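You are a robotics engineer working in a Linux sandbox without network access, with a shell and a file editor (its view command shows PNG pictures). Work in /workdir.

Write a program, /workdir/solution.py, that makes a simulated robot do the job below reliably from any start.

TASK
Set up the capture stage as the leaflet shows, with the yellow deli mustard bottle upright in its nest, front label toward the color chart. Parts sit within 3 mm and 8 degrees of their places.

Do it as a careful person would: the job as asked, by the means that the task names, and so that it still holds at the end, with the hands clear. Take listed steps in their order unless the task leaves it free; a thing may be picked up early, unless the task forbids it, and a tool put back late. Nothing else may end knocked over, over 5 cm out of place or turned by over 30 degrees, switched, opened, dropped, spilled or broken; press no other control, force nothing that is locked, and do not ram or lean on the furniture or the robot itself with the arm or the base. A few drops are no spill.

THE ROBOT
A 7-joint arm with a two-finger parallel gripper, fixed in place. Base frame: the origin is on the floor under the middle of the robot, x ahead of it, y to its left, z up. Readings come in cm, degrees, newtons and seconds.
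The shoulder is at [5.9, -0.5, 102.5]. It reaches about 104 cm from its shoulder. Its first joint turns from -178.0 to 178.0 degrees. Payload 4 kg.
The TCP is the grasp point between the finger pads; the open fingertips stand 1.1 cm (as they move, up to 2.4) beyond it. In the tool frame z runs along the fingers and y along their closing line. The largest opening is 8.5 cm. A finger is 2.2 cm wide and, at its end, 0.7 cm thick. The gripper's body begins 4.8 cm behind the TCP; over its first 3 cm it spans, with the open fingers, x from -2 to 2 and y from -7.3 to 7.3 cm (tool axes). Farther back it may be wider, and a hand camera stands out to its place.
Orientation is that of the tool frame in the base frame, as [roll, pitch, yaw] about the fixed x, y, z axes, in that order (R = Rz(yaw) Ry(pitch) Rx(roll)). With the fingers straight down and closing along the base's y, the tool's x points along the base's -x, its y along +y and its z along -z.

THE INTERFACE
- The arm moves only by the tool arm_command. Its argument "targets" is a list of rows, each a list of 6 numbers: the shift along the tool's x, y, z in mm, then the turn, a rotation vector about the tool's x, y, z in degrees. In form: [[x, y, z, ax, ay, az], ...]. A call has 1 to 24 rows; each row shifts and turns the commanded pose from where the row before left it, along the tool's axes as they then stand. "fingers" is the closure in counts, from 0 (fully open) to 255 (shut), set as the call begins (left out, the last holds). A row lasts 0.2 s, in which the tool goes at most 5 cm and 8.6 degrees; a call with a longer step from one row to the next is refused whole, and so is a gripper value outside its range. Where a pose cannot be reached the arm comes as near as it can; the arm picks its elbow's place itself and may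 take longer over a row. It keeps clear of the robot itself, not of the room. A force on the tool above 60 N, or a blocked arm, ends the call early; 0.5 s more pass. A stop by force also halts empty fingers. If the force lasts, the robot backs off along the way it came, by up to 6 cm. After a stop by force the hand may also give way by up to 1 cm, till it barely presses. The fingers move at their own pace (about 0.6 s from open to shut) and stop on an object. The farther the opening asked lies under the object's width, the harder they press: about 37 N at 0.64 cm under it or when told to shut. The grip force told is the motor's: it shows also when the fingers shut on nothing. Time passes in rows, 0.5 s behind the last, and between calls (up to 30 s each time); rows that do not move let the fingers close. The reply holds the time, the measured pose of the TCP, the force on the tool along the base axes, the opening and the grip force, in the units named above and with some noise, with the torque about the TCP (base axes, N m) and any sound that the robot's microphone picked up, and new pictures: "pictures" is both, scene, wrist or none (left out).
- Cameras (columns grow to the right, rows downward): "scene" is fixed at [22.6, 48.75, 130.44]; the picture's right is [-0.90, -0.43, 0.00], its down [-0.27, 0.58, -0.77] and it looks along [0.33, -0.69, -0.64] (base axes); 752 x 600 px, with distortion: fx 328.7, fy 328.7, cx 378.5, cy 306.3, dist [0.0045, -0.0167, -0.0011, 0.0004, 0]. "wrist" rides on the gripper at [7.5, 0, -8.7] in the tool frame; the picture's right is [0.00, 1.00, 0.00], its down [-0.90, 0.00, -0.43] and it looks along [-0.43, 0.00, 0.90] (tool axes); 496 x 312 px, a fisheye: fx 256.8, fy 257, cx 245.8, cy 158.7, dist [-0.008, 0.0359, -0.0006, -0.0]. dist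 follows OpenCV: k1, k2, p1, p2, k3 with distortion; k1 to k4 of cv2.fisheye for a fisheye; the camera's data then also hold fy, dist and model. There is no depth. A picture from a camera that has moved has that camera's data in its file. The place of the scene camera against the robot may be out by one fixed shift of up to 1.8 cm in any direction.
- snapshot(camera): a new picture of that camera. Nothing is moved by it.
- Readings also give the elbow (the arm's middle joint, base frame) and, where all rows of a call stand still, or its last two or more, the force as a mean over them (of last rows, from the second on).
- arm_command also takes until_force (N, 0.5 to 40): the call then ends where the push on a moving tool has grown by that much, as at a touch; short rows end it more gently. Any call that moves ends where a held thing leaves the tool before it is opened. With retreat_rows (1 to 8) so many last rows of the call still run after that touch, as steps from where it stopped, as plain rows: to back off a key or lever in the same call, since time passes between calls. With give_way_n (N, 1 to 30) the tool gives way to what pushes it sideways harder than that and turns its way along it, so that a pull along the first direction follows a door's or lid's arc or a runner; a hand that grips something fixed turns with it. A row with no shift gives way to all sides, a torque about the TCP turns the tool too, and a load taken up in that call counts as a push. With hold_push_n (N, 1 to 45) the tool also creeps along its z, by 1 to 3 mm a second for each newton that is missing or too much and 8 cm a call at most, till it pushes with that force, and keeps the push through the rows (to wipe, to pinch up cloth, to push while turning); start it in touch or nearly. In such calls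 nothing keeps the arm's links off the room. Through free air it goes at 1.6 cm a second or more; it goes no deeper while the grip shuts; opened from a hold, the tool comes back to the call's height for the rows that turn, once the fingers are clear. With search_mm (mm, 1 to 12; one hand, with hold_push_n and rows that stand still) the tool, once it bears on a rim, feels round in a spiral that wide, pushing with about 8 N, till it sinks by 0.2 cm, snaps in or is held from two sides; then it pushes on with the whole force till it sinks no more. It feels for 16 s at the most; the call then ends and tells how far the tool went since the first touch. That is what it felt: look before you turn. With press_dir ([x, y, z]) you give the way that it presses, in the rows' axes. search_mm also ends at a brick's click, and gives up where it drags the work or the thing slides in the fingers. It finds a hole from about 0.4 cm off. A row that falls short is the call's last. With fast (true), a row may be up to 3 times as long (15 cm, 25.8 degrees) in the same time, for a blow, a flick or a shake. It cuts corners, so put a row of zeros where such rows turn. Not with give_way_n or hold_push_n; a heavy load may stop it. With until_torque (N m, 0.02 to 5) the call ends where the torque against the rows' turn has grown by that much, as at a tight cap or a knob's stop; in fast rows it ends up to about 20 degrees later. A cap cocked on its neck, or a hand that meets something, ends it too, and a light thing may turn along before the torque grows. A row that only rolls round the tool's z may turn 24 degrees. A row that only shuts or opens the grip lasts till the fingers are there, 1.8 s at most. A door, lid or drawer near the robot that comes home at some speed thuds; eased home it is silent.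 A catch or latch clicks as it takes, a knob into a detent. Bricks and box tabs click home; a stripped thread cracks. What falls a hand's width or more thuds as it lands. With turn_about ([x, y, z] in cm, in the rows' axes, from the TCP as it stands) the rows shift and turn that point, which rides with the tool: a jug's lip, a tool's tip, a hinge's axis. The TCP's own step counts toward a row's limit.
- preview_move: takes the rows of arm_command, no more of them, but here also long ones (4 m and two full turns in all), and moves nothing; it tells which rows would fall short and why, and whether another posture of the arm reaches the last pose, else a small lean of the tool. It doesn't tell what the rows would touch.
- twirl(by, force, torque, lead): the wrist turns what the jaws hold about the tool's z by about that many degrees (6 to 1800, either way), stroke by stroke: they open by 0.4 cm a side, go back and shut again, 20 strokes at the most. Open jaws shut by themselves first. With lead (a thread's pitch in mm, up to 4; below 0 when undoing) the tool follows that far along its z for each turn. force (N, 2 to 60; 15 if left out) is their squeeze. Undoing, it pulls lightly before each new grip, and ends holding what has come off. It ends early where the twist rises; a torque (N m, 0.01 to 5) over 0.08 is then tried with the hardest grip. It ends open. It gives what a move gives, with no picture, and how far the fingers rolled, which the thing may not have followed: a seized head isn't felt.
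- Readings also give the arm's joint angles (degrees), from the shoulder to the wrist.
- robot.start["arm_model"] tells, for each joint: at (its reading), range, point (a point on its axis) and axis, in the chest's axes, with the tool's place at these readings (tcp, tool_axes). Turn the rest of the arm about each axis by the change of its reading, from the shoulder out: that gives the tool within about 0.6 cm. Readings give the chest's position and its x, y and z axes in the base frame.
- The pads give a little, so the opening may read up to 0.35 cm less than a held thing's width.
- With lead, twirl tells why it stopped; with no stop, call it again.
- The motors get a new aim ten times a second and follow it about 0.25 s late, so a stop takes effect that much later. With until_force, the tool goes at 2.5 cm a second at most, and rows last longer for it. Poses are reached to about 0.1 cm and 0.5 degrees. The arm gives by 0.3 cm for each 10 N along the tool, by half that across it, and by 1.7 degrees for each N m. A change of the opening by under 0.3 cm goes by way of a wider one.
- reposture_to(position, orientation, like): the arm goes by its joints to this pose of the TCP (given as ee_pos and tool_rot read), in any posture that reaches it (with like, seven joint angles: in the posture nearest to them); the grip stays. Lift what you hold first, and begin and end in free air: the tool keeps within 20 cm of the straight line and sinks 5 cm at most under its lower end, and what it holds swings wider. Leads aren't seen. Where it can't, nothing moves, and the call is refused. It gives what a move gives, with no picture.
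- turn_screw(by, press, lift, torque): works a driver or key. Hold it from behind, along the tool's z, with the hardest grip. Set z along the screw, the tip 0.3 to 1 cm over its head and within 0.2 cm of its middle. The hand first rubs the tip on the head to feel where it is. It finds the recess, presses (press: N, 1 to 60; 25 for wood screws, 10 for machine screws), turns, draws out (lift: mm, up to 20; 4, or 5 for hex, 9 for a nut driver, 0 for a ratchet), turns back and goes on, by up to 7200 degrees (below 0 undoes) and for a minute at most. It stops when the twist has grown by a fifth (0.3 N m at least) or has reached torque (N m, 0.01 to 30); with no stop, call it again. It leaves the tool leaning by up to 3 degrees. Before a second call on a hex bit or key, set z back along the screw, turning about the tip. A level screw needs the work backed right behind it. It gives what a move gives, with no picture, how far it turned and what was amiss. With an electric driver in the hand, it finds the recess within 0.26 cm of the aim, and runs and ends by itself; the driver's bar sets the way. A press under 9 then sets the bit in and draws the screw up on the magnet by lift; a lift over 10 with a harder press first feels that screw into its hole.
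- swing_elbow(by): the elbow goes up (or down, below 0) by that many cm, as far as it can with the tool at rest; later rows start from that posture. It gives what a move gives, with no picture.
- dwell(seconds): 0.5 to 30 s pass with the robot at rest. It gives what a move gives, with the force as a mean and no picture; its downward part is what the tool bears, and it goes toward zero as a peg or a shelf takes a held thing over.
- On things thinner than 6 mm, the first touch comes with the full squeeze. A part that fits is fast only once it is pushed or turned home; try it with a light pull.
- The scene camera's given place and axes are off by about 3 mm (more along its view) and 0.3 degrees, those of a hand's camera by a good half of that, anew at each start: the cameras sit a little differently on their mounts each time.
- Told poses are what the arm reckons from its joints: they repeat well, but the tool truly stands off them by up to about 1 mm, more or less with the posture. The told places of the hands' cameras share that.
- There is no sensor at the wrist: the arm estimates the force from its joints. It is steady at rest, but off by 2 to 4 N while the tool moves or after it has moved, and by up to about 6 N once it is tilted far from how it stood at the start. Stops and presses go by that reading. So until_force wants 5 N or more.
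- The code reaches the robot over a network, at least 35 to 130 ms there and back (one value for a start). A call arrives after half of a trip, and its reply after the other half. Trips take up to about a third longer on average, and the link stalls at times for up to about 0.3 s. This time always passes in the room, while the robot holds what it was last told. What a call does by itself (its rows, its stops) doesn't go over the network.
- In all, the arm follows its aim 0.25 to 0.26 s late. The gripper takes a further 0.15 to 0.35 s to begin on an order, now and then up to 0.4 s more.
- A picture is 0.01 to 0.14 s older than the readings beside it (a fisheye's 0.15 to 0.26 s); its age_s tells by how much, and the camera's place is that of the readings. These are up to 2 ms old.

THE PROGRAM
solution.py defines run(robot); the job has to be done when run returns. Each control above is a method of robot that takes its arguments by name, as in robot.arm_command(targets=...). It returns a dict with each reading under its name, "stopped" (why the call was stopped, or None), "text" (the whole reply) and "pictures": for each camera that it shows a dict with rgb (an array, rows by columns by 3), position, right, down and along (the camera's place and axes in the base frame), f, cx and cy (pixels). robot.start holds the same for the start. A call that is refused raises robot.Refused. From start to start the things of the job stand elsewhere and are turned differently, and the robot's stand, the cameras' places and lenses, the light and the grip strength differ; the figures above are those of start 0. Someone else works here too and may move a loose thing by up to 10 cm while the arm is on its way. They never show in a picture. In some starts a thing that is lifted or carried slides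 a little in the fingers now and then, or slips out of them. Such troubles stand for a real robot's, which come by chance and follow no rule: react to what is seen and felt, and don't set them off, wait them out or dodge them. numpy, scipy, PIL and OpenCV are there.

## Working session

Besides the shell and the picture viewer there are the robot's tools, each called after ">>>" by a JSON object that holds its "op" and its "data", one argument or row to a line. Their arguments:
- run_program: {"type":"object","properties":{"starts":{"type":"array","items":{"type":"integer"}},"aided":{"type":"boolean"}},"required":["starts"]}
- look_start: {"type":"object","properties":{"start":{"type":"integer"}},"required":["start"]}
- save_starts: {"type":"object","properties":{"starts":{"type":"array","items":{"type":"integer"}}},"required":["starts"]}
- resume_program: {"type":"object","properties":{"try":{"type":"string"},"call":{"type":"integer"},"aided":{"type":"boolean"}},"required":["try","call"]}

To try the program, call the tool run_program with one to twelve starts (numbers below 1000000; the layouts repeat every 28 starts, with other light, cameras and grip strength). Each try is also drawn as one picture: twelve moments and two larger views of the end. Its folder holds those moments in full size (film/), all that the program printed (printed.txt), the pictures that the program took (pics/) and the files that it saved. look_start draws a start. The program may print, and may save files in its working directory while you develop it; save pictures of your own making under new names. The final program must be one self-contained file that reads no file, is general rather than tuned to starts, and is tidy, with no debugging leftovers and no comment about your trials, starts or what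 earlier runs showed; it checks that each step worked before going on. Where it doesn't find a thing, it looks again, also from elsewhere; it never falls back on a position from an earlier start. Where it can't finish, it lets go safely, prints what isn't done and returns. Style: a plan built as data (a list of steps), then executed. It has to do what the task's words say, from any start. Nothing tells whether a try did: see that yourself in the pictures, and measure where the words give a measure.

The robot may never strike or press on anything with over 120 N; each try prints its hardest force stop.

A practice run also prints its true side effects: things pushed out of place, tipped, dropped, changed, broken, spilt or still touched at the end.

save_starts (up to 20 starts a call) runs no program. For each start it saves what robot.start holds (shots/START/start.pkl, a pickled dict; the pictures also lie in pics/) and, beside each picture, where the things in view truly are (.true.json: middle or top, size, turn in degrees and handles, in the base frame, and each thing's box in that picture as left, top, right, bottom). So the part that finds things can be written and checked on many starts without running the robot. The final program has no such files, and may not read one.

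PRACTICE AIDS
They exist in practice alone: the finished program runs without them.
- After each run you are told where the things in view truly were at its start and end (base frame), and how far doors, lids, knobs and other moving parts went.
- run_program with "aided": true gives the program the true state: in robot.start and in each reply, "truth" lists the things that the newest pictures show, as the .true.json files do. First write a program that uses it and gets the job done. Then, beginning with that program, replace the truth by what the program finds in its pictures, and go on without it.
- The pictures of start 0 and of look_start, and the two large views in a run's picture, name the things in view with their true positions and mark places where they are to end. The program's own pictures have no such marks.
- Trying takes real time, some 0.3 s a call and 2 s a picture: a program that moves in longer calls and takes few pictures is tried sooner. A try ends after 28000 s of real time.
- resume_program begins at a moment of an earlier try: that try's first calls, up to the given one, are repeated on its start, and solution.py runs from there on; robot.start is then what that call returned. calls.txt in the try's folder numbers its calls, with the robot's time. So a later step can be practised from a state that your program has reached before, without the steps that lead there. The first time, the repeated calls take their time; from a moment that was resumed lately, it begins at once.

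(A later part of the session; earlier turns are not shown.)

```bash
cd /workdir && cat src/d_planning.py src/e_arm.py
```

```text
# ---------------------------------------------------------------- planning

SHOULDER = np.array([6.0, 0.0, 102.5])
UPPER_ARM, FOREARM, WRIST_TO_TCP = 42.08, 31.43, 31.0
LONGEST_REACH, SHORTEST_REACH = 72.3, 28.0
ROLL_LIMIT, SWIVEL = 175, 38          # the wrist rolls this far, and farther as the elbow swings aside by this much
LEANS = 0, 5, -5, 10, -10, 18, -18, 25, -25, 32, -32, 40, -40, 47, -47
PICK_GAP, RELEASE_GAP = 1.6, 0.8     # how much wider than the part the fingers open
APPROACH = 5.0                       # the hand comes straight down to a part from this height
SAG = 1.1                            # room over the things for a part that sinks in the fingers
ROW_TURN = 7.5                       # degrees in one row of a move


def hand_pose(position, spin, lean=(0, 0)):
    """The fingers point down, the camera is on the side of `spin`; then the hand leans about its x and y."""
    return shift(*position) @ turn(z=spin) @ DOWN @ turn(*lean)


def spin_and_lean(pose):
    level = swing_to(pose[:3, 2], -UP) @ pose
    return heading(level[:3, 0]), turn_of(inverse(level) @ pose)[:2]


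def to_wrist(pose):
    return pose[:3, 3] - WRIST_TO_TCP * pose[:3, 2] - SHOULDER


def wrist_angles(pose, swivel=0.0):
    """The twist, bend and roll of the wrist with the elbow straight up, or swung aside by `swivel` degrees."""
    reach = np.clip(np.linalg.norm(to_wrist(pose)), 12, UPPER_ARM + FOREARM)
    out = unit(to_wrist(pose))
    side = turn(*swivel * out)[:3, :3] @ unit(np.cross(UP, out))
    dip = np.arccos(min(1, (FOREARM ** 2 + reach ** 2 - UPPER_ARM ** 2) / (2 * FOREARM * reach)))
    forearm = out * np.cos(dip) - np.cross(out, side) * np.sin(dip)
    hinge = unit(np.cross(forearm, pose[:3, 2]))
    roll = np.degrees(np.arctan2(hinge @ pose[:3, 0], -hinge @ pose[:3, 1]))
    return angle_between(hinge, side), angle_between(forearm, pose[:3, 2]), roll


def strain(pose):
    """0 where the arm is at ease in this pose; it grows toward the arm's limits."""
    reach = np.linalg.norm(to_wrist(pose))
    if not SHORTEST_REACH < reach < LONGEST_REACH + 0.01:
        return np.inf
    twist, bend, _ = wrist_angles(pose)
    if twist > 85 or not 9 < bend < 113:
        return np.inf
    return float(2 * ramp(reach, 68, 72) + 2 * ramp(twist, 45, 85) + 2 * ramp(bend, 25, 9))


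def rolls(pose, other=None):
    """The (cost, roll) of the wrist's two ways round to the pose, with the turn between that and another roll."""
    roll = wrist_angles(pose)[2]
    limit = ROLL_LIMIT + min(abs(wrap(wrist_angles(pose, swivel)[2] - roll)) for swivel in (-SWIVEL, SWIVEL))
    return [(2.5 * ramp(abs(way), 150, 200) + 50 * ramp(abs(way), limit - 8, limit + 2)
             + (0 if other is None else abs(way - other) / 100), way) for way in (roll, roll - 360 * np.sign(roll))]


def within_reach(pose):
    """The pose, drawn level toward the robot as far as the arm's length asks."""
    wrist = to_wrist(pose)
    excess = np.hypot(*wrist[:2]) - np.sqrt(max(LONGEST_REACH ** 2 - wrist[2] ** 2, 0))
    return shift(*-max(excess, 0) * unit(wrist[:2])) @ pose


def line(start, end, step):
    """Poses after start up to end, the shortest way."""
    travel, twist = end[:3, 3] - start[:3, 3], turn_of(inverse(start) @ end)
    count = int(max(np.linalg.norm(travel) / step, np.linalg.norm(twist) / ROW_TURN)) + 1
    return [shift(*part * travel) @ start @ turn(*part * twist) for part in np.arange(1, count + 1) / count]


def spread_points(solids, spacing):
    return np.vstack([points for solid in solids
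                      for points in (solid.corners[::len(solid.corners) // 30 + 1],
                                     solid.surface(spacing * max(1, solid.radius / 3.5))[0])])


@functools.lru_cache
def hand_points(opening, spacing=0.55):
    return spread_points(make_hand(min(opening, 8.5)).solids, spacing)


def swell(heights, radius):
    """The highest value within the radius round each cell."""
    size = 2 * round(radius / CELL) + 1
    return cv2.dilate(heights, cv2.getStructuringElement(cv2.MORPH_ELLIPSE, (size, size)))


def safest_track(start, end, risk):
    """The level waypoints from start to end along which the cells' risks add up least."""
    spots = np.vstack([start, end, CELLS[::4, ::4, :2].reshape(-1, 2)])
    risks = risk[cell_of(spots)]
    a, b = KDTree(spots).query_pairs(4.6, output_type="ndarray").T
    costs = np.linalg.norm(spots[a] - spots[b], axis=1) * (risks[a] + risks[b]) + 0.01
    _, onward = dijkstra(coo_matrix((costs, (a, b)), (len(spots),) * 2), False, 1, return_predecessors=True)
    track = [0]
    while track[-1] != 1:
        track.append(onward[track[-1]] if onward[track[-1]] >= 0 else 1)
    return spots[track]


class Room:
    """The things as columns down to the table, so that from a clear pose the way straight up is clear too."""

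    FLOOR_SHARE = 8                  # a gap over a floor counts so many times, since its height is well known

    def __init__(self, things):
        self.columns, self.costs = [], {}
        for thing in things:
            for solid in thing.solids:
                corners = place(thing.pose, solid.corners)
                normals = solid.planes[:, :3] @ thing.pose[:3, :3].T
                roofs = np.c_[normals, solid.planes[:, 3] - normals @ thing.pose[:3, 3]][normals[:, 2] > 0.01]
                roofs *= self.FLOOR_SHARE if thing.deck and solid is thing.solids[0] else 1
                walls = np.insert(ConvexHull(corners[:, :2]).equations, 2, 0, axis=1)
                self.columns.append((corners.min(axis=0) * [1, 1, 0], corners.max(axis=0), np.vstack([roofs, walls])))

    def heights(self):
        """How high the things reach over each cell."""
        heights = np.full(CELLS.shape[:2], TABLE, np.float32)
        for start, end, planes in self.columns:
            (top, bottom), (left, right) = cell_of(np.array([start - CELL, end + CELL]))
            cells = np.s_[top:bottom + 1, left:right + 1]
            levels, roof = CELLS[cells] @ planes[:, :3].T + planes[:, 3], planes[:, 2] > 0
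            tops = np.minimum((-levels[..., roof] / planes[roof, 2]).min(axis=-1), end[2])
            heights[cells] = np.maximum(heights[cells], tops * (levels[..., ~roof].max(axis=-1) < 0.75 * CELL))
        return heights

    def clearance(self, points, enough=3.0):
        low, high = points.min(axis=0) - enough, points.max(axis=0) + enough
        least = min(enough, self.FLOOR_SHARE * (points[:, 2].min() - TABLE))
        for start, end, planes in self.columns:
            if least < 0:
                break
            if np.all(start < high) and np.all(end > low):
                near = points[np.all((points > start - least) & (points < end + least), axis=1)]
                least = (near @ planes[:, :3].T + planes[:, 3]).max(axis=1).min(initial=least)
        return least

    def cost(self, pose, opening, rise):
        """How awkward it is for the hand to come down by `rise` to this pose."""
        if pose[2, 2] > -0.6 or abs(pose[2, 1]) > 0.4:
            return np.inf
        key = (pose.round(2) + 0.0).tobytes(), round(opening, 1), rise
        if key not in self.costs:
            cost = (angle_between(pose[:3, 2], -UP) / 31) ** 2 + max(strain(pose), strain(shift(z=rise) @ pose))
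            clearance = self.clearance(place(pose, hand_points(key[1])), 1.5) if cost < np.inf else 0
            self.costs[key] = cost + 1.5 / clearance ** 2 - 0.66 if clearance > 0.25 else np.inf
        return self.costs[key]

    def risks(self, size, headroom, table_top):
        """For each cell, how bad it is to carry a part there: over things, high up, near an edge or hardly in reach."""
        below, beside = swell(self.heights, size + 2.5) - TABLE, swell(self.heights, 9.5) - TABLE - headroom
        edge = ndimage.distance_transform_edt(table_top) * CELL
        reach = np.linalg.norm((CELLS - SHOULDER)[..., :2], axis=-1)
        return 1 + 2 * (below > 0.2) + np.maximum(below, beside) / 1.5 + 4 * ramp(edge, 10, 2) + 20 * ramp(abs(reach - 53), 20, 30)

    def flight(self, start, end, swing, points, track, centre, margin, lowest, step, level):
        """Poses from above start to above end, as low as keeps the hand's `points` a margin off everything.

        The point `centre` of the hand follows the track, and the hand spins by `swing` where that is easiest.
        It points straight down meanwhile if that eases the arm, or if `level` asks for it."""
        (spin, lean), (_, end_lean) = spin_and_lean(start), spin_and_lean(end)
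        lengths = np.r_[0, np.cumsum(np.linalg.norm(np.diff(track, axis=0), axis=1) + 1e-6)]
        roof = swell(self.heights + SAG * (self.heights > TABLE + 0.5), margin + 0.5) + margin
        first, last = (spin, *lean), (spin + swing, *end_lean)
        windows = [(0, 1), (0, 0.05), (0, 0.3), (0.2, 0.5), (0.5, 0.8), (0.7, 1)][:6 if np.linalg.norm(np.subtract(last, first)) > 25 else 1]
        schedules = [((0, 0.2, 0.8, 1), (first, (spin, 0, 0), (spin + swing, 0, 0), last))]
        schedules += [(window, (first, last)) for window in windows if not level]

        def along(parts, knots, values):
            return np.transpose([np.interp(parts, knots, column) for column in np.transpose(values)])

        def lifted(pose):
            above = place(pose, points)
            return shift(z=max((roof[cell_of(above)] - above[:, 2]).max(), 0)) @ pose

        def effort(pose):
            overhang = np.linalg.norm(pose[:2, :3] @ centre)
            return 1 + (pose[2, 3] - lowest) / 6 + (overhang / 4) ** 2 + min(strain(pose), 80)

        options = []
        for schedule in schedules:
            parts = np.linspace(0, 1, 200)
            turning = np.linalg.norm(np.gradient(along(parts, *schedule), axis=0), axis=1)
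            rows = np.cumsum(np.maximum(lengths[-1] / 200 / step, turning / ROW_TURN) + 1e-6)
            parts, poses = np.interp(np.linspace(rows[0], rows[-1], int(rows[-1]) + 2), rows, parts), []
            for at, angles in zip(along(parts * lengths[-1], lengths, track), along(parts, *schedule)):
                pose = hand_pose((0, 0, lowest), angles[0], angles[1:])
                poses.append(lifted(within_reach(lifted(shift(*at - place(pose, centre)[:2]) @ pose))))
            needed = ndimage.maximum_filter1d([pose[2, 3] for pose in poses], 3)
            needed[[0, -1]] = np.maximum(needed[[0, -1]], [start[2, 3], end[2, 3]])
            apart = abs(np.subtract.outer(*[np.arange(len(poses))] * 2))
            heights = (needed - 0.75 * step * apart).max(axis=1)
            poses = [within_reach(shift(z=height - pose[2, 3]) @ pose) for pose, height in zip(poses, heights)]
            options.append((sum(effort(pose) for pose in poses), poses))
        return min(options, key=lambda option: option[0])[1]


@dataclass
class Move:
    """A grip on a part, as the hand's pose in the part's frame, the wrist's roll for it, and where the part is to go."""
    cost: float
    grip: np.ndarray
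    width: float
    roll: float
    goal: np.ndarray


def blindness(part, hold, lens):
    """The cost of a grip in which the part is near the picture's border, or in which a ball hides its own foot."""
    off_centre = angle_between(place(inverse(lens), part.middle), UP)
    off_axis = angle_between(lens[:3, 3] - hold.height * UP, UP)
    return float(4 * ramp(off_centre, 25, 40) + 2 * ramp(off_axis, 28, 18) * (not part.symmetry))


@functools.lru_cache
def grips(part, up, goal_up):
    """The (cost, grip, width) of each way to take the part, the handiest first.

    `up` and `goal_up` are the directions in its frame that point up as it is taken and as it is put down."""
    found, up, goal_up = [], np.array(up), np.array(goal_up)
    for hold in part.holds:
        tips = patch((-1.1, 1.1), (-hold.width / 2 - 0.7, hold.width / 2 + 0.7), (hold.bite, hold.bite), 2)
        for angle, side, lean in itertools.product(hold.headings, hold.sides, LEANS):
            pads = about(part.middle, turn(*hold.tip)) @ turn(z=angle) @ shift(side, 0, hold.height) @ DOWN
            across, slant, along = -up @ pads[:3, :3]
            pads = pads @ turn(y=np.degrees(np.arctan2(across, along)) + lean)
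            if abs(slant) > 0.4 or goal_up @ pads[:3, 2] > -0.6:
                continue
            for axis, floor in (UP, hold.floor), *((axis, (part.corners @ axis).min() + 0.1) for axis in (goal_up, up)):
                pads = shift(*axis * max(floor - (place(pads, tips) @ axis).min(), 0)) @ pads
            grip = pads @ shift(z=hold.bite - 1.1 - finger_drop(hold.width))
            hand = hand_points(round(hold.width + PICK_GAP, 1), 1.0)
            if up[2] > 0.99 or part.distance(np.eye(4), place(grip, hand)).min() > 0.1:
                cost = hold.cost + 1.5 * abs(side) + (5 * slant) ** 2 + blindness(part, hold, grip @ LENS)
                found.append((cost, abs(lean), grip, hold.width))
    return [(cost, grip, width) for cost, _, grip, width in sorted(found, key=lambda find: find[0] + (find[1] / 22) ** 2)]


def best_move(part, start, goals, room, rise, limit=np.inf):
    """The least awkward move of the part from start to one of the goals, where it must come down by `rise`."""
    best = None
    for cost, grip, width in grips(part, *(tuple(pose[2, :3].round(2)) for pose in (start, goals[0]))):
        cost += room.cost(start @ grip, width + PICK_GAP, APPROACH) if cost < limit else 0
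        for goal in goals if cost < limit else []:
            total = cost + room.cost(goal @ grip, width + RELEASE_GAP, rise)
            if total < limit:
                winding, roll = min((first + min(rolls(goal @ grip, roll))[0], roll) for first, roll in rolls(start @ grip))
                if total + winding < limit:
                    best, limit = Move(total + winding, grip, width, roll, goal), total + winding
    return best


# ---------------------------------------------------------------- the arm

class Trouble(Exception):
    """Something did not go as planned."""


class FellShort(Trouble):
    """The arm did not get to a pose."""


class Arm:
    """Every move starts from the measured pose, so that what the joints lag behind does not add up."""

    def __init__(self, robot):
        self.robot, self.reading = robot, robot.start
        self.width = None                          # of what the fingers hold

    @property
    def pose(self):
        pose = shift(*self.reading["ee_pos"])
        pose[:3, :3] = Rotation.from_euler("xyz", self.reading["tool_rot"], degrees=True).as_matrix()
        return pose

    @property
    def opening(self):
        return self.reading["opening"]

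    @property
    def roll(self):
        """The wrist's roll as it would be with the elbow straight up, counted on past half a turn."""
        joint = self.reading["joint angles"][6]
        return joint + wrap(wrist_angles(self.pose)[2] - joint)

    def command(self, rows, **options):
        self.reading = self.robot.arm_command(targets=[[float(value) for value in row] for row in rows], **options)
        if self.width and self.opening < self.width - 0.7:
            self.width = None
            raise Trouble("it slipped out of the grip")

    def follow(self, poses, **options):
        """Moves through the poses. False if a touch ended the move."""
        steps = [inverse(a) @ b for a, b in zip([self.pose, *poses], poses)]
        rows = [[*step[:3, 3] * 10, *turn_of(step)] for step in steps]
        for first in range(0, len(rows), 24):
            self.command(rows[first:first + 24], **options)
            if self.reading["stopped"]:
                return False
            left = inverse(self.pose) @ poses[:first + 24][-1]
            if np.linalg.norm(left[:3, 3]) > 2 or np.linalg.norm(turn_of(left)) > 6:
                raise FellShort("the arm fell short of its pose")
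        return True

    def sweep(self, poses):
        """A move through free air, slowing down at its end."""
        poses = [pose for a, b in zip([self.pose, *poses], poses) for pose in line(a, b, 4.5)]
        if not self.follow([*poses, poses[-1]]):
            raise Trouble(f"the arm was stopped ({self.reading['stopped']})")

    def go(self, pose, step=3.0):
        self.sweep([within_reach(pose) for pose in line(self.pose, pose, step)])

    def feel(self, pose, step, force=9):
        """A slow, straight move that ends at a touch. True if there was none."""
        return self.follow(line(self.pose, pose, step), until_force=force)

    def open(self, opening):
        self.width = None
        self.command([[0] * 6], fingers=int(np.clip(30 * (8.5 - opening), 0, 255)))

    def close(self):
        self.command([[0] * 6], fingers=255)
        self.command([[0] * 6])

    def picture(self):
        self.command([[0] * 6], pictures="wrist")
        return self.reading["pictures"]["wrist"]

    def swing(self, pose, roll):
        """How far the hand must spin on its way to the pose, for the wrist to end at this roll."""
        swing = wrap(spin_and_lean(pose)[0] - spin_and_lean(self.pose)[0])
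        plain_roll = self.roll + swing - wrap(heading(to_wrist(pose)) - heading(to_wrist(self.pose)))
        return swing + 360 * round((roll - plain_roll) / 360)

    def is_awkward(self):
        _, shoulder, swivel, _, twist, bend, _ = self.reading["joint angles"]
        return shoulder < -25 or abs(swivel) > 45 or abs(twist) > 110 or bend < 0

    def straighten(self, pose):
        """Takes the pose, high above the table, with the elbow straight up."""
        _, bend, roll = wrist_angles(pose)
        self.reading = self.robot.reposture_to(
            position=pose[:3, 3].tolist(),
            orientation=Rotation.from_matrix(pose[:3, :3]).as_euler("xyz", degrees=True).tolist(),
            like=[float(heading(to_wrist(pose))), 5.0, 0.0, 100.0, 0.0, float(bend), float(roll)])
```

```bash
cd /workdir && sed -n 1,330p src/f_job.py
```

```text
# ---------------------------------------------------------------- the job

@dataclass
class Step:
    """A part, the place of its origin on the stage, and how far it slides down into that place."""
    part: str
    place: tuple
    depth: float


# The stage's x runs to the right and its y to the back, as seen from the arrow at its front.
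PLAN = [Step("riser", (0, -0.5, PLATE), 1.2),
        Step("nest", (0, -0.5, PLATE + 3), 1.15),
        Step("matt ball", (-7.8, 8, PLATE), 1.7),
        Step("mirror ball", (7.8, 8, PLATE), 1.7),
        Step("orange cube", (-7.8, 2, PLATE), 1.1),
        Step("blue cube", (7.8, 2, PLATE), 1.1),
        Step("green cube", (7.8, -7.8, PLATE), 1.1),
        Step("red cube", (-7.8, -7.8, PLATE), 1.1),
        Step("bottle", (0, -0.5, PLATE + 4.6), 1.5),
        Step("chart", (0, -7.8, PLATE), 1.0)]

UNCALIBRATED = np.eye(4)
HIGH = 107.0
HOME = hand_pose((46, 14, HIGH), 10, (0, 28))
# (ahead, left, lean) of the hand, from the stage's middle, for a first and for a second look over the table
ROUNDS = [[(-16, 32, 25), (-6, 20, 42), (-6, -20, 42), (-16, -32, 25), (-16, 0, 25)],
          [(-14, -18, 15), (-2, -34, 35), (-2, 0, 35), (-2, 36, 35), (-14, 46, 20), (-14, 18, 15)]]
FOUND, STILL_THERE = 0.5, 0.4                      # the likeness at which a thing counts as seen: anywhere, or where expected
SURE = 0.3                                         # the lead at which its prints count as read
TALLEST = 11                                       # a part is carried over this height while a thing's place is unknown
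DETOUR = 10                                        # the cost of one more move
TRIES = 12                                         # moves that one step may take
# how a part may have gone between the pads: swung, slid or twisted
SLIDES = [*(shift(z=0.3) @ turn(y=swing) for swing in (0, -8, 8, -16, 16, -26, 26, -40, 40)),
          *(shift(across, 0, down) for across in (-2, -1, 0, 1, 2) for down in (0.7, 1.5)),
          *(shift(side * across, 0, 1) @ turn(y=side * swing) for side in (-1, 1) for across in (1, 2) for swing in (-40, -20, 20, 40)),
          *(shift(z=0.3) @ turn(z=twist) for twist in (-10, 10))]
NUDGES = [(0, 0), (0, 0), *((radius * np.cos(angle), radius * np.sin(angle))
                            for radius, first in ((0.18, 0), (0.33, 0.5)) for angle in first + np.arange(6) * np.pi / 3)]


def nearest_twin(thing, pose, other):
    return min(twins(thing, pose), key=lambda twin: np.linalg.norm(turn_of(inverse(other) @ twin)))


def gap(thing, a, b):
    """How far apart two poses of the thing are, in cm and in degrees."""
    apart = np.linalg.norm(place(a, thing.middle) - place(b, thing.middle))
    if not thing.symmetry:
        return apart, angle_between(a[:3, 2], b[:3, 2])
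    return apart, np.linalg.norm(turn_of(inverse(a) @ nearest_twin(thing, b, a)))


def is_read(prints, lead):
    return not prints or lead > SURE - 0.05


def poses_at(spot, lies=(np.eye(4),)):
    return [shift(*spot) @ turn(z=angle) @ lie for lie in lies for angle in range(0, 360, 30)]


class Job:
    def __init__(self, robot):
        self.arm = Arm(robot)
        things = [make_stage(), make_leaflet(), make_board(), make_rest(), make_bottle(), make_chart(),
                  *map(make_cube, CUBE_COLOURS), make_nest(), make_riser(),
                  make_ball("matt ball", "matt"), make_ball("mirror ball", "shiny")]
        self.things = {thing.name: thing for thing in things}
        self.stage = self.things["stage"]
        self.mount, self.table_colour, self.table = UNCALIBRATED, None, None
        self.held = self.grip = None               # the part in the hand, and the hand's pose in its frame
        self.seated, self.checked = set(), False
        self.rounds = itertools.cycle(ROUNDS)
        self.troubles = Trouble, robot.Refused

    def others(self, *but):
        return [thing for thing in self.things.values() if thing.pose is not None and thing not in (*but, self.held)]

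    def loose_parts(self, *but):
        return [thing for thing in self.others(*but, *self.seated) if thing.holds]

    # -------- getting about

    def way_to(self, pose, roll, level):
        """A part is carried low, slowly and round things; the empty hand goes straight and higher."""
        room, start = Room(self.others()), self.arm.pose
        points, swing = hand_points(round(self.arm.opening, 1), 1.0), self.arm.swing(pose, roll)
        if not self.held:
            track = np.array([start[:2, 3], pose[:2, 3]])
            lowest = max(min(start[2, 3], pose[2, 3]), TABLE + 14 * (np.linalg.norm(track[1] - track[0]) > 12))
            return room.flight(start, pose, swing, points, track, np.zeros(3), 2.5, lowest, 3.3, level)
        load, centre = (place(inverse(self.grip), own) for own in (spread_points(self.held.solids, 0.8), self.held.middle))
        hanging = (load - centre) @ start[:3, :3].T
        headroom = 2 - hanging[:, 2].min() - centre @ start[2, :3]
        risks = room.risks(np.linalg.norm(hanging[:, :2], axis=1).max(), headroom, self.table.table_top)
        track = safest_track(place(start, centre)[:2], place(pose, centre)[:2], risks)
        lowest = TABLE + (TALLEST + headroom) * any(thing.pose is None for thing in self.things.values())
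        return room.flight(start, pose, swing, np.vstack([points, load]), track, centre, 1.5, lowest, 2.0, level)

    def travel(self, pose, roll=None):
        """Goes up, across and down to the pose, clear of everything."""
        roll = min(rolls(pose, self.arm.roll))[1] if roll is None else roll
        for tries_left in (2, 1, 0):
            try:
                first, *across = self.way_to(pose, roll, tries_left < 2)
                if first[2, 3] > self.arm.pose[2, 3] + 0.7:
                    self.arm.go(first, 2.0)
                self.arm.sweep(across)
                return self.arm.go(pose, 2.0) if across[-1][2, 3] > pose[2, 3] + 0.1 else None
            except FellShort:
                if not tries_left:
                    raise

    def rise(self):
        """Lifts the empty hand high above everything and brings the arm into an easy posture."""
        x, y, z = self.arm.pose[:3, 3]
        self.travel(within_reach(hand_pose((x, y, max(z, HIGH)), spin_and_lean(self.arm.pose)[0])), self.arm.roll)
        if self.arm.is_awkward() or abs(self.arm.roll) > 175:
            self.arm.straighten(HOME)

    # -------- looking

    def look(self):
        picture = self.arm.picture()
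        covers = [(make_hand(round(self.arm.opening, 1), False), self.arm.pose)]
        if self.held:
            covers.append((self.held, self.arm.pose @ inverse(self.grip)))
        return View(picture, self.mount, covers, self.table_colour)

    def look_from(self, pose):
        """A look with the empty hand open, from a pose where it has room for that."""
        self.travel(pose)
        if self.arm.opening < 8:
            self.arm.open(8.5)
        return self.look()

    def look_at(self, points, screens, directions, unlike, distance):
        """A look at the points, past the things that may screen them: along one of the directions, and unlike earlier views."""
        room, centre, options = Room(self.others()), points.mean(axis=0), []
        for spin, lean, aside, farther in itertools.product(range(0, 360, 20), (-25, -15, 0, 12, 25, 40), (0, -25, 25), (1, 1.35)):
            hand = hand_pose((0, 0, 0), spin, (0, lean))
            ray = (hand @ LENS @ turn(x=8) @ turn(y=aside))[:3, 2]
            pose = shift(*centre - farther * distance * ray - (hand @ LENS)[:3, 3]) @ hand
            cost = strain(pose) + abs(lean) / 60 + abs(aside) / 12 + 6 * (farther - 1)
            if cost < np.inf:
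                cost += min(rolls(pose, self.arm.roll))[0] / 2 - 6 * max((ray @ direction for direction in directions), default=0)
                cost += sum(5 * ramp(angle_between(ray, centre - view.eye), 55, 0) for view in unlike)
                options.append((cost, pose))
        least, best = np.inf, None
        for cost, pose in sorted(options, key=lambda option: option[0]):
            if cost < least:
                eye = (pose @ LENS)[:3, 3]
                cost += 16 * np.any([thing.blocks(thing.pose, eye, points) for thing in screens], axis=0).mean()
                if cost < least and room.clearance(place(pose, hand_points(8.5))) > 2.5:
                    least, best = cost, pose
        if best is None:
            raise Trouble("there is no free place to look from")
        return self.look_from(best)

    def look_at_part(self, part, pose, unlike):
        """A look at the part, if it is at this pose, and at its prints."""
        directions = [-pose[:3, :3] @ normal for _, _, normal in part.prints]
        return self.look_at(place(pose, part.probes), self.others(part), directions, unlike, 27)

    def look_round(self):
        """Pictures of the whole table from high up; each round is taken from other places than the last."""
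        self.rise()
        x, y, _ = HOME[:3, 3] + [14, 0, 0] if self.stage.pose is None else self.stage.pose[:3, 3]
        places = [((x + ahead, y + left, HIGH), lean) for ahead, left, lean in next(self.rounds)]
        return [self.look_from(within_reach(hand_pose(at, heading(at) / 2, (0, lean)))) for at, lean in places]

    def note(self, thing, pose, views):
        """Notes where the thing is and, by its prints, which way it faces."""
        if thing.prints:
            pose, thing.lead = facing(thing, pose, views, self.others(thing), min(thing.lead, SURE))
        thing.pose = pose

    def search(self, thing, survey):
        """Seeks the thing all over the survey and notes where it is, if it is there."""
        others, rest, like = self.others(thing), self.things["parts rest"].pose, 0
        if thing.name == "chart" and rest is not None:
            slots = [rest @ shift(end, 0, 0.9) @ turn(z=angle) for end in (-6, 6) for angle in (0, 180)]
            poses = [settle(thing, slot, survey.views, others) for slot in slots]
            like, pose = max(((likeness(thing, pose, survey.views, others), pose) for pose in poses), key=lambda find: find[0])
        if like < 0.3:
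            like, pose = survey.best(thing, others, np.arange(-130, -49, 4) if thing.name == "leaflet" else None)
            if like < (0.35 if thing.deck else FOUND):
                return
        thing.lead = 0.0
        self.note(thing, pose, survey.views)

    def take_stock(self):
        """Finds all the things, and calibrates the camera on the stage's grid."""
        self.rise()
        self.arm.straighten(HOME)
        views = [self.look()]
        self.search(self.stage, Survey(views))
        for _ in ROUNDS:
            views += self.look_round()
            self.table = Survey(views)
            for thing in self.things.values():
                if thing.pose is None or thing is self.stage:
                    self.search(thing, self.table)
            if all(thing.pose is not None for thing in self.things.values()):
                break
        if self.stage.pose is None:
            raise Trouble("the stage is not to be seen")
        self.table_colour = np.median([view.table_colour for view in views], axis=0)
        middle = self.stage.pose[:2, 3]
        for spin, height in (95, 23), (-95, 23):
            views.append(self.look_from(hand_pose((*middle - 4 * unit(middle), TABLE + height), heading(middle) + spin, (0, 5))))
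        self.mount = calibrate(self.stage, views, self.others(self.stage))
        self.note(self.stage, self.stage.pose, views)
        for thing in self.others(self.stage):
            thing.pose = settle(thing, thing.pose, views, self.others(thing))

    def look_again(self):
        """Surveys the table anew. What is not seen is taken to be where it was."""
        survey, stage = Survey(self.look_round(), self.table), self.stage
        like, pose = survey.best(stage, self.others(stage, *self.seated))
        if like > 0.35:
            self.move_stage(max((pose @ turn(z=angle) for angle in QUARTERS), key=lambda pose: pose[:3, 0] @ stage.pose[:3, 0]))
        for thing in self.things.values():
            if thing is not stage and thing not in self.seated:
                if thing.pose is None or likeness(thing, thing.pose, survey.views, self.others(thing)) < FOUND:
                    self.search(thing, survey)

    def confirm(self, part, views):
        """Measures the part anew, where it was or nearby. False if the views do not show it."""
        others = self.others(part)
        pose = settle(part, part.pose, views, others)
        like = likeness(part, pose, views, others)
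        found = like > (STILL_THERE if gap(part, pose, part.pose)[0] < 0.3 else FOUND)
        if like < FOUND + 0.15:
            x, y, _ = place(part.pose, part.middle)
            other_like, other_pose = Survey(views, self.table, ((x - 16, x + 16), (y - 16, y + 16))).best(part, others)
            if other_like > max(like + 0.1, FOUND):
                found, pose, part.lead = True, other_pose, 0.0
        if found:
            self.note(part, pose, views)
        return found

    def inspect(self, part):
        """Looks from three sides at where the part is thought to be, and at its neighbours. True if it is there."""
        views = []
        for _ in range(3):
            views.append(self.look_at_part(part, part.pose, views))
        if not self.confirm(part, views):
            return False
        for other in self.loose_parts(part):
            if sum(view.sees(place(other.pose, other.corners), self.others(other)).all() for view in views) > 1:
                self.confirm(other, views)
        return True

    def find(self, part):
        """Looks for a part that is not where it was thought to be: first round that place, then all over the table."""
        rounds_left = len(ROUNDS)
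        while part.pose is None or not self.inspect(part):
            part.pose = None
            if not rounds_left:
                raise Trouble("it is not to be seen")
            self.search(part, Survey(self.look_round(), self.table))
            rounds_left -= 1

    def read_prints(self, part):
        """Looks at the part from more sides till it is clear which way it faces, or else leaves that till it is placed."""
        views = []
        while not is_read(part.prints, part.lead) and len(views) < 3:
            views.append(self.look_at_part(part, part.pose, views))
            if not self.confirm(part, views):
                return self.find(part)

    def measure_grip(self, view):
        """Measures how the part sits in the fingers: as before, sunk a little, or slid and swung between the pads."""
        part, hand = self.held, self.arm.pose
        before, pads, finds = hand @ inverse(self.grip), hand @ shift(z=1), []

        def attempt(pose, play, reaches, doubt):
            pose = fit(part, pose, [view], [], np.array(play), pads, reaches)
            doubt += np.linalg.norm((inverse(pads) @ pose @ inverse(before) @ pads)[:3, 3]) / 25 + gap(part, pose, before)[1] / 400
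            finds.append((edge_votes(part, pose, view, [])[1], colour_vote(part, pose, [view], []), doubt, pose))

        def likeliest():
            enough = 0.8 * max(find[1] for find in finds) + 1e-6
            return max(finds, key=lambda find: (find[0] * min(find[1] / enough, 1) - find[2]).sum())

        attempt(before, (0.3, 0.1, 0.01, 0.3, 1, 2), (5, 3, 2, 1.5), 0.45)
        attempt(shift(z=-0.3) @ before, (0.3, 0.1, 0.2, 0.5, 4, 2), (6, 4, 2.5, 1.5), 0.48)
        votes, colour, _, pose = likeliest()
        if votes.sum() < 0.8 * (len(votes) + 3) or colour < 0.6:
            for slide in SLIDES:
                attempt(pads @ slide @ inverse(pads) @ before, (1, 0.1, 1, 0.5, 6, 2), (10, 7, 4, 2.5, 1.5), 0.52)
            votes, _, _, pose = likeliest()
        if votes.sum() <= 0.52 * len(votes):
            raise Trouble("it does not sit in the fingers as it should")
        self.grip, view.covers[-1] = inverse(pose) @ hand, (part, pose)

    def move_stage(self, pose):
        """Notes the stage's pose; the parts on it go with it."""
        for part in self.seated:
            part.pose = pose @ inverse(self.stage.pose) @ part.pose
        self.stage.pose = pose

    def measure_stage(self, views):
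        stage, others = self.stage, self.others(self.stage)
        pose = fit(stage, stage.pose, views, others, np.array([0.2, 0.2, 0.02, 0, 0, 1]), reaches=(6, 4, 2.5, 1.5))
        votes = np.concatenate([edge_votes(stage, pose, view, others)[1] for view in views])
        if votes.sum() < 0.52 * len(votes):
            raise Trouble("the stage is not where it was")
        self.move_stage(pose)

    def sits(self, step, views):
        """Whether the views show the step's part in its place, and facing the right way."""
        part, goal = self.things[step.part], self.goal(step)
        others = self.others(part)
        pose = fit(part, goal, views, others, np.array([0.5, 0.5, 0.01, 0, 0, 5 if part.symmetry else 0]), reaches=(5, 3, 2, 1.5))
        faced, lead = facing(part, pose, views, others, min(part.lead, SURE)) if part.prints else (pose, 0)
        apart, turned = gap(part, faced, goal)
        return apart < 0.3 and turned < 7 and is_read(part.prints, lead) and likeness(part, pose, views, others) > STILL_THERE

    def check(self, step, views):
        """Makes sure, with more looks if need be, that the step's part sits in its place; if not, finds it."""
        part, closer = self.things[step.part], []
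        while not self.sits(step, closer or views):
            if len(closer) == 3:
                self.seated.discard(part)
                return self.find(part)
```

```bash
cd /workdir && sed -n 331,600p src/f_job.py; cat tmp/dev.py
```

```text
            closer.append(self.look_at_part(part, self.goal(step), closer))
            self.measure_stage(closer)
        part.pose, part.lead = self.goal(step), SURE
        self.seated.add(part)

    def check_all(self, plan):
        """A last look at the stage from three sides. What lies under a part that sits right sits right too."""
        views, points = [], place(self.stage.pose, patch((-8, 8), (-8, 8), (6, 6), 3))
        for along in self.stage.pose[:3, 1], self.stage.pose[:3, 0], -self.stage.pose[:3, 0]:
            views.append(self.look_at(points, self.others(self.stage, *self.seated), [along], views, 36))
        self.measure_stage(views)
        for step in {step.place[:2]: step for step in plan}.values():
            self.check(step, views)
        self.checked = True

    # -------- handling

    def goal(self, step):
        return self.stage.pose @ shift(*step.place)

    def pick(self, part, move):
        """Takes the part. False if it turned out to be elsewhere, so that the move must be planned anew."""
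        planned = part.pose
        self.arm.open(min(self.arm.opening, move.width + PICK_GAP))
        self.travel(shift(z=APPROACH) @ planned @ move.grip, move.roll)
        if abs(self.arm.opening - move.width - PICK_GAP) > 0.3:
            self.arm.open(move.width + PICK_GAP)
        if not self.confirm(part, [self.look()]):
            self.find(part)
            return False
        apart, turned = gap(part, part.pose, planned)
        if apart > 0.6 or turned > 10:
            return False
        grasp = nearest_twin(part, part.pose, planned) @ move.grip
        self.arm.go(shift(z=APPROACH - 0.8) @ grasp)
        if not (self.arm.feel(shift(z=0.8) @ grasp, 0.5) and self.arm.feel(grasp, 0.3)):
            self.arm.go(shift(z=APPROACH) @ self.arm.pose)
            self.find(part)
            raise Trouble("the fingers met something on their way down")
        self.arm.close()
        if not -0.55 < self.arm.opening - move.width < 0.4:
            self.let_go(max(move.width, self.arm.opening) + RELEASE_GAP)
            self.find(part)
            raise Trouble("the fingers did not close on it as they should")
        self.held, self.grip, self.arm.width = part, move.grip @ inverse(grasp) @ self.arm.pose, self.arm.opening
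        self.arm.go(shift(z=2.2) @ self.arm.pose, 0.7)
        self.measure_grip(self.look())
        return True

    def let_go(self, opening):
        if self.held:
            self.held.pose = self.arm.pose @ inverse(self.grip)
        self.held = None
        self.arm.open(opening)
        self.arm.go(shift(z=2) @ self.arm.pose, 0.7)
        self.arm.go(shift(z=APPROACH - 2) @ self.arm.pose)

    def grasp_at(self, goal):
        """The hand's pose that brings the held part to the goal, if the hand has room there."""
        pose, points = goal @ self.grip, hand_points(round(self.arm.opening + RELEASE_GAP, 1))
        if strain(pose) == np.inf or Room(self.others()).clearance(place(shift(z=0.15) @ pose, points)) < 0.05:
            raise Trouble("it sits in the fingers so that it cannot be put there")
        return pose

    def insert(self, step, goal):
        """Lines the held part up over its place by sight and slides it home, feeling for the way if it is blocked."""
        on_stage, hover = inverse(self.stage.pose) @ goal, step.depth + 1.0
        self.travel(shift(z=hover + 1.5) @ self.grasp_at(goal))
        for nudge in NUDGES:
            for _ in range(3):
                view = self.look()
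                self.measure_grip(view)
                self.measure_stage([view])
                home = shift(*nudge) @ self.grasp_at(self.stage.pose @ on_stage)
                left = inverse(self.arm.pose) @ shift(z=hover) @ home
                if np.linalg.norm(left[:3, 3]) < 0.4 and np.linalg.norm(turn_of(left)) < 3:
                    break
                self.arm.go(shift(z=hover) @ home, 1.0)
            self.arm.go(shift(z=step.depth + 0.6) @ home, 0.3)
            for height in (step.depth + 0.25, -0.15):
                if not self.arm.feel(shift(z=height) @ home, 0.2):
                    break
            if self.arm.pose[2, 3] - home[2, 3] < 0.5:
                return
            self.arm.go(shift(z=hover) @ home, 0.7)
        raise Trouble("it does not go into its place")

    def set_down(self, goal):
        """Puts the held part on the table and lets go of it."""
        part = self.held
        self.travel(shift(z=2) @ self.grasp_at(goal))
        for _ in range(3):
            self.measure_grip(self.look())
            if gap(part, self.arm.pose @ inverse(self.grip), goal)[1] < 1.5:
                break
            self.arm.go(shift(z=2) @ self.grasp_at(goal), 0.7)
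        self.arm.go(shift(z=0.8) @ goal @ self.grip, 0.7)
        self.arm.feel(shift(z=-0.2) @ goal @ self.grip, 0.15, 7)
        self.let_go(self.arm.width + PICK_GAP)
        part.pose = goal
        if not self.confirm(part, [self.look()]):
            self.find(part)

    def free_spots(self, part, avoid):
        """Bare places within easy reach to stand the part on, the best first; `avoid` is a point to keep away from."""
        cells = CELLS[::4, ::4].reshape(-1, 3) + TABLE * UP
        bare = ndimage.distance_transform_edt(np.pad(self.table.bare, 1))[1:-1:4, 1:-1:4].ravel() * CELL
        edge = ndimage.distance_transform_edt(self.table.table_top)[::4, ::4].ravel() * CELL
        room = np.min([thing.distance(thing.pose, cells + UP) for thing in self.others(part)], axis=0)
        size = np.linalg.norm(part.corners[:, :2], axis=1).max()
        cost = (8 * ramp(room - size, 12, 2) + 8 * ramp(np.linalg.norm(cells - avoid, axis=1), 32, 15) + 6 * ramp(edge, 14, 4)
                + ((np.linalg.norm((cells - SHOULDER)[:, :2], axis=1) - 53) / 8) ** 2
                + np.linalg.norm(cells - part.pose[:3, 3], axis=1) / (3 if is_tipped(part.pose) else 8))
        spots = []
        for k in np.argsort(cost):
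            if min(bare[k], room[k]) > size + 2 and all(np.linalg.norm(cells[k] - spot) > 8 for spot in spots):
                spots.append(cells[k])
        return spots[:8]

    def detour(self, part, room, avoid, goals=None):
        """A move that stands the part on a free spot, from where it is easily brought to the goals.

        A tipped part that cannot be stood up at once is laid down so that the next move can, or can at least tip it."""
        best, spots, upright = None, self.free_spots(part, avoid), [np.eye(4)]
        choices = [(upright, upright), (part.lies, upright), (part.lies, part.lies)]
        for (lies, next_lies), spot in itertools.product(choices if is_tipped(part.pose) else choices[:1], spots):
            for pose, lie in itertools.product(poses_at(spot, lies), next_lies):
                if lies is upright or abs(lie[2, :3] @ pose[2, :3]) < 0.5:
                    limit = best.cost if best else np.inf
                    move = best_move(part, part.pose, [pose], room, APPROACH, limit)
                    onward = move and best_move(part, pose, goals or poses_at(spot, [lie]), room, APPROACH, limit - move.cost)
                    if onward:
                        best = replace(move, cost=move.cost + onward.cost)
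            if best:
                break
        return best

    def next_move(self, step):
        """What to move next for this step, how, and whether that brings the step's part home."""
        part, centre = self.things[step.part], self.stage.pose[:3, 3]
        goals, tipped = twins(part, self.goal(step)), is_tipped(part.pose)

        def plain_move(*but):
            room = Room(self.others(part, *but))
            return self.detour(part, room, centre) if tipped else best_move(part, part.pose, goals, room, step.depth + 1.5)

        plain = plain_move()
        limit = plain.cost - DETOUR if plain else np.inf
        if limit > 0:
            for thing in self.loose_parts(part, self.things["chart"]):
                near = min((part.pose[:3, 3], goals[0][:3, 3]), key=lambda point: np.linalg.norm(point - thing.pose[:3, 3]))
                freed = np.linalg.norm(near - thing.pose[:3, 3]) < 25 and plain_move(thing)
                move = freed and freed.cost < limit and self.detour(thing, Room(self.others(thing)), near)
                if move:
                    return thing, move, False
            move = not tipped and self.detour(part, Room(self.others(part)), centre, goals)
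            if move and move.cost < limit:
                return part, move, False
        if plain is None:
            self.find(part)
            raise Trouble("there is no way to grip it and bring it to its place")
        return part, plain, not tipped

    def attempt(self, step):
        """One move toward the step."""
        part = self.things[step.part]
        if part.pose is None:
            self.find(part)
        self.read_prints(part)
        moved, move, final = self.next_move(step)
        if not self.pick(moved, move):
            return
        if not final:
            return self.set_down(move.goal)
        self.insert(step, move.goal)
        self.let_go(move.width + RELEASE_GAP)
        self.check(step, [self.look()])

    def put_away(self):
        """Puts the held part on a free spot, upright if that can be."""
        part, room = self.held, Room(self.others())
        part.pose = self.arm.pose @ inverse(self.grip)
        options = [(rank + 20 * is_tipped(pose) + room.cost(pose @ self.grip, self.arm.opening + PICK_GAP, APPROACH)
                    + min(rolls(pose @ self.grip, self.arm.roll))[0], pose)
                   for rank, spot in enumerate(self.free_spots(part, self.stage.pose[:3, 3]))
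                   for pose in poses_at(spot, [np.eye(4), *part.lies])]
        cost, pose = min(options, key=lambda option: option[0], default=(np.inf, None))
        if cost == np.inf:
            raise Trouble("there is no place to put it")
        self.set_down(pose)

    def lower_and_release(self):
        """Lowers whatever is still between the fingers till it bears on something, and lets go."""
        self.arm.width = None
        self.arm.close()
        if self.arm.opening > 0.3:
            self.arm.feel(shift(z=min(TABLE + 3 - self.arm.pose[2, 3], 0)) @ self.arm.pose, 0.4, 7)
        self.let_go(self.arm.opening + RELEASE_GAP)

    def empty_hand(self):
        """After trouble, frees the hand. Gives the part that it held if that must now be sought."""
        part = self.held
        if part and self.arm.width:
            try:
                self.put_away()
            except self.troubles as trouble:
                print(f"{part.name}: {trouble}")
        if not self.held:
            return None
        self.lower_and_release()
        x, y, _ = place(part.pose, part.middle)
        part.pose, part.lead = shift(x, y, TABLE) @ turn(z=heading(part.pose[:3, 0])), 0.0
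        return part

    def persist(self, name, action, is_done):
        """Repeats the action till it is done. After trouble it first frees the hand, finds what fell and looks about."""
        troubles = 0
        for _ in range(TRIES):
            if is_done():
                return
            try:
                lost = self.empty_hand()
                if self.arm.is_awkward():
                    self.rise()
                if lost:
                    self.find(lost)
                if troubles > 1 and self.mount is not UNCALIBRATED:
                    troubles = 0
                    self.look_again()
                action()
            except self.troubles as trouble:
                print(f"{name}: {trouble}")
                troubles += 1
        if not is_done():
            raise Trouble(f"{name}: giving up")

    def carry_out(self, plan):
        """Takes the steps in their order, each till its part is seen to sit, and checks the whole at the end."""
        self.persist("first look", self.take_stock, lambda: self.mount is not UNCALIBRATED)
        for _ in range(3):
            for step in plan:
                self.persist(step.part, lambda: self.attempt(step), lambda: self.things[step.part] in self.seated)
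            self.checked = False
            self.persist("last look", lambda: self.check_all(plan), lambda: self.checked)
            if len(self.seated) == len(plan):
                return


def run(robot):
    job = Job(robot)
    for action in functools.partial(job.carry_out, PLAN), job.empty_hand, job.rise:
        try:
            action()
        except job.troubles as trouble:
            print(trouble)
    left = [step.part for step in PLAN if job.things[step.part] not in job.seated]
    print(f"Not done: {', '.join(left)}." if left else "The stage is set up.")


# ---- development logging
import pickle, time, sys, traceback
NAMES={'capture stage':'stage','riser block':'riser','bottle nest':'nest','deli mustard bottle':'bottle','color chart':'chart','matt reference ball':'matt ball','mirror reference ball':'mirror ball','plywood parts rest':'parts rest','small marker board':'marker board','capture stage leaflet':'leaflet',**{f'{c} marker cube':f'{c} cube' for c in ('red','green','blue','orange')}}
np.set_printoptions(suppress=True,linewidth=200,precision=2)
LOG=open('log.txt','w'); D=dict(n=0,truth={},job=None,calls=0,t0=time.process_time())
def log(*a): print(f"[{D['calls']} {D['job'].arm.reading['t']:.0f}s c{time.process_time()-D['t0']:.0f}]",*a,file=LOG,flush=True)
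def terr(t,pose):
    T=D['truth'].get(t.name)
    if T is None or pose is None: return ''
    per=360/max(t.symmetry,1); ey=(heading(pose[:,0])-T['yaw']+per/2)%per-per/2 if t.symmetry else 0
    return f"err {(place(pose,t.middle)-T['centre'])} yaw {ey:.1f} tilt {angle_between(pose[:3,2],UP):.1f}/{T['tilt']}"
def hook(cls,name,after,before=None):
    f=getattr(cls,name)
    def g(self,*a,**k):
        if before: before(self,*a,**k)
        try: r=f(self,*a,**k)
        except Exception as e:
            if not getattr(e,'logged',0): log('EXC in',name,repr(e),D['job'].arm.reading['text'][:420].replace('\n',' | ')); e.logged=1
            raise
        if after: after(self,r,*a,**k)
        return r
    setattr(cls,name,g)
def _look(self,v):
    D['n']+=1; r=self.arm.reading; D['truth']={NAMES.get(t['name'],t['name']):t for t in r.get('truth',[])}
    pickle.dump(dict(pic=v.lens,pose=self.arm.pose,opening=self.arm.opening,truth=D['truth'],mount=self.mount,table=v.table_colour,held=self.held and self.held.name,grip=self.grip,poses={n:t.pose for n,t in self.things.items()},seated=[t.name for t in self.seated],leads={n:t.lead for n,t in self.things.items()},call=D['calls']),open(f"v{D['n']}.pkl",'wb'))
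    log('look',D['n'],self.arm.pose[:3,3],'J',np.round(r['joint angles']).astype(int),'op',r['opening'])
hook(Job,'look',_look)
def _pre(self,rows,**k): D['calls']+=1
def _cmd(self,r,rows,**k):
    if self.reading['stopped'] : log('STOP',self.reading['stopped'],self.pose[:3,3],self.reading['wrist_force'])
    for key in ('sound','sounds'):
        if self.reading.get(key): log('SOUND',self.reading[key])
hook(Arm,'command',_cmd,_pre)
def _str(self,r,pose): D['calls']+=1; log('straighten',self.reading['joint angles'])
hook(Arm,'straighten',_str)
hook(Arm,'follow',None)
hook(Arm,'sweep',None)
hook(Arm,'feel',lambda s,r,pose,*a,**k: log('  feel',r,s.pose[:3,3]-pose[:3,3],turn_of(s.pose@inverse(pose)),'F',s.reading['wrist_force']))
hook(Arm,'close',lambda s,r: log('  closed',s.opening,s.reading['grip_force']))
hook(Job,'search',lambda s,r,t,sv: log('search',t.name,t.pose is not None,t.pose is not None and f"{t.pose[:3,3]} like {likeness(t,t.pose,sv.views,s.others(t)):.2f} lead {t.lead:.2f} {terr(t,t.pose)}"))
hook(Job,'confirm',lambda s,r,t,vs: log('confirm',t.name,r,t.pose[:3,3],f"like {likeness(t,t.pose,vs,s.others(t)):.2f} lead {t.lead:.2f}",terr(t,t.pose)))
hook(Job,'take_stock',lambda s,r: log('mount',s.mount[:3,3],turn_of(s.mount),'stage',s.stage.pose[:3,3],heading(s.stage.pose[:,0])))
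def _mg(s,r,v):
    p=s.arm.pose@inverse(s.grip); q=inverse(s.grip); vt=edge_votes(s.held,p,v,[])[1]
    log('  grip',True,f"votes {vt.mean():.2f}/{len(vt)}",'in tool',place(q,s.held.middle),terr(s.held,p))
hook(Job,'measure_grip',_mg)
hook(Job,'measure_stage',lambda s,r,v: log('  stage',s.stage.pose[:3,3],f'{heading(s.stage.pose[:,0]):.2f}'))
def _nm(s,r,step):
    t,m,final=r; a=spin_and_lean(t.pose@m.grip); b=spin_and_lean(m.goal@m.grip)
    log('MOVE',t.name,final,f'cost {m.cost:.1f} w {m.width} roll {m.roll:.0f} spin {a[0]:.0f}->{b[0]:.0f} lean {a[1]}->{b[1]}',t.pose[:3,3],'->',m.goal[:3,3])
hook(Job,'next_move',_nm)
def _way(s,r,pose,roll,level):
    if s.held: log('  way',len(r),f'top {max(p[2,3] for p in r):.1f} swing {s.arm.swing(pose,roll):.0f} strain {max(strain(p) for p in r):.1f} roll {s.arm.roll:.0f}->{roll:.0f}')
hook(Job,'way_to',_way)
def _sits(s,r,step,vs):
    t=s.things[step.part]; g=s.goal(step); p=fit(t,g,vs,s.others(t),np.array([0.5,0.5,0.01,0,0,5 if t.symmetry else 0]),reaches=(5,3,2,1.5))
    log('SITS',t.name,r,np.array(gap(t,p,g)),f"like {likeness(t,p,vs,s.others(t)):.2f}",terr(t,g))
hook(Job,'sits',_sits)
for _n in 'find look_again inspect put_away lower_and_release set_down check_all'.split():
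    hook(Job,_n,None,lambda s,*a,_n=_n: log('>>',_n,getattr(a[0],'name','') if a else ''))
for _n in 'pick insert grasp_at look_at carry_out'.split(): hook(Job,_n,None)
hook(Job,'__init__',lambda s,r,robot: D.update(job=s))
_run=run
def run(robot):
    try: _run(robot)
    except Exception: traceback.print_exc(file=LOG); print(traceback.format_exc()[-600:])
    log('END'); LOG.close()
#RESUME
_init=Job.__init__
def _resume(self,robot):
    _init(self,robot)
    if not globals().get('RESUME'): return
    run,n,lost=RESUME; ld=lambda k: pickle.load(open(f'/workdir/runs/{run}/v{k}.pkl','rb'))
    def vw(d): return View(d['pic'],d['mount'],[(make_hand(round(d['opening'],1),False),d['pose'])],d['table'])
    d=ld(n); self.mount,self.table_colour=d['mount'],d['table']; self.table=Survey([vw(ld(k)) for k in range(1,7)]) if not globals().get('BASE') else Survey([vw(pickle.load(open(f'/workdir/runs/{BASE}/v{k}.pkl','rb'))) for k in range(1,7)])
    for k,p in d['poses'].items(): self.things[k].pose,self.things[k].lead=p,d.get('leads',{}).get(k,SURE*(k!=lost))
    self.seated={self.things[k] for k in d['seated']}; D['calls']=d['call']
    if lost:
        first=[1]; _eh=self.empty_hand
        self.empty_hand=lambda: self.things[lost] if first and first.pop() else _eh()
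Job.__init__=_resume
```

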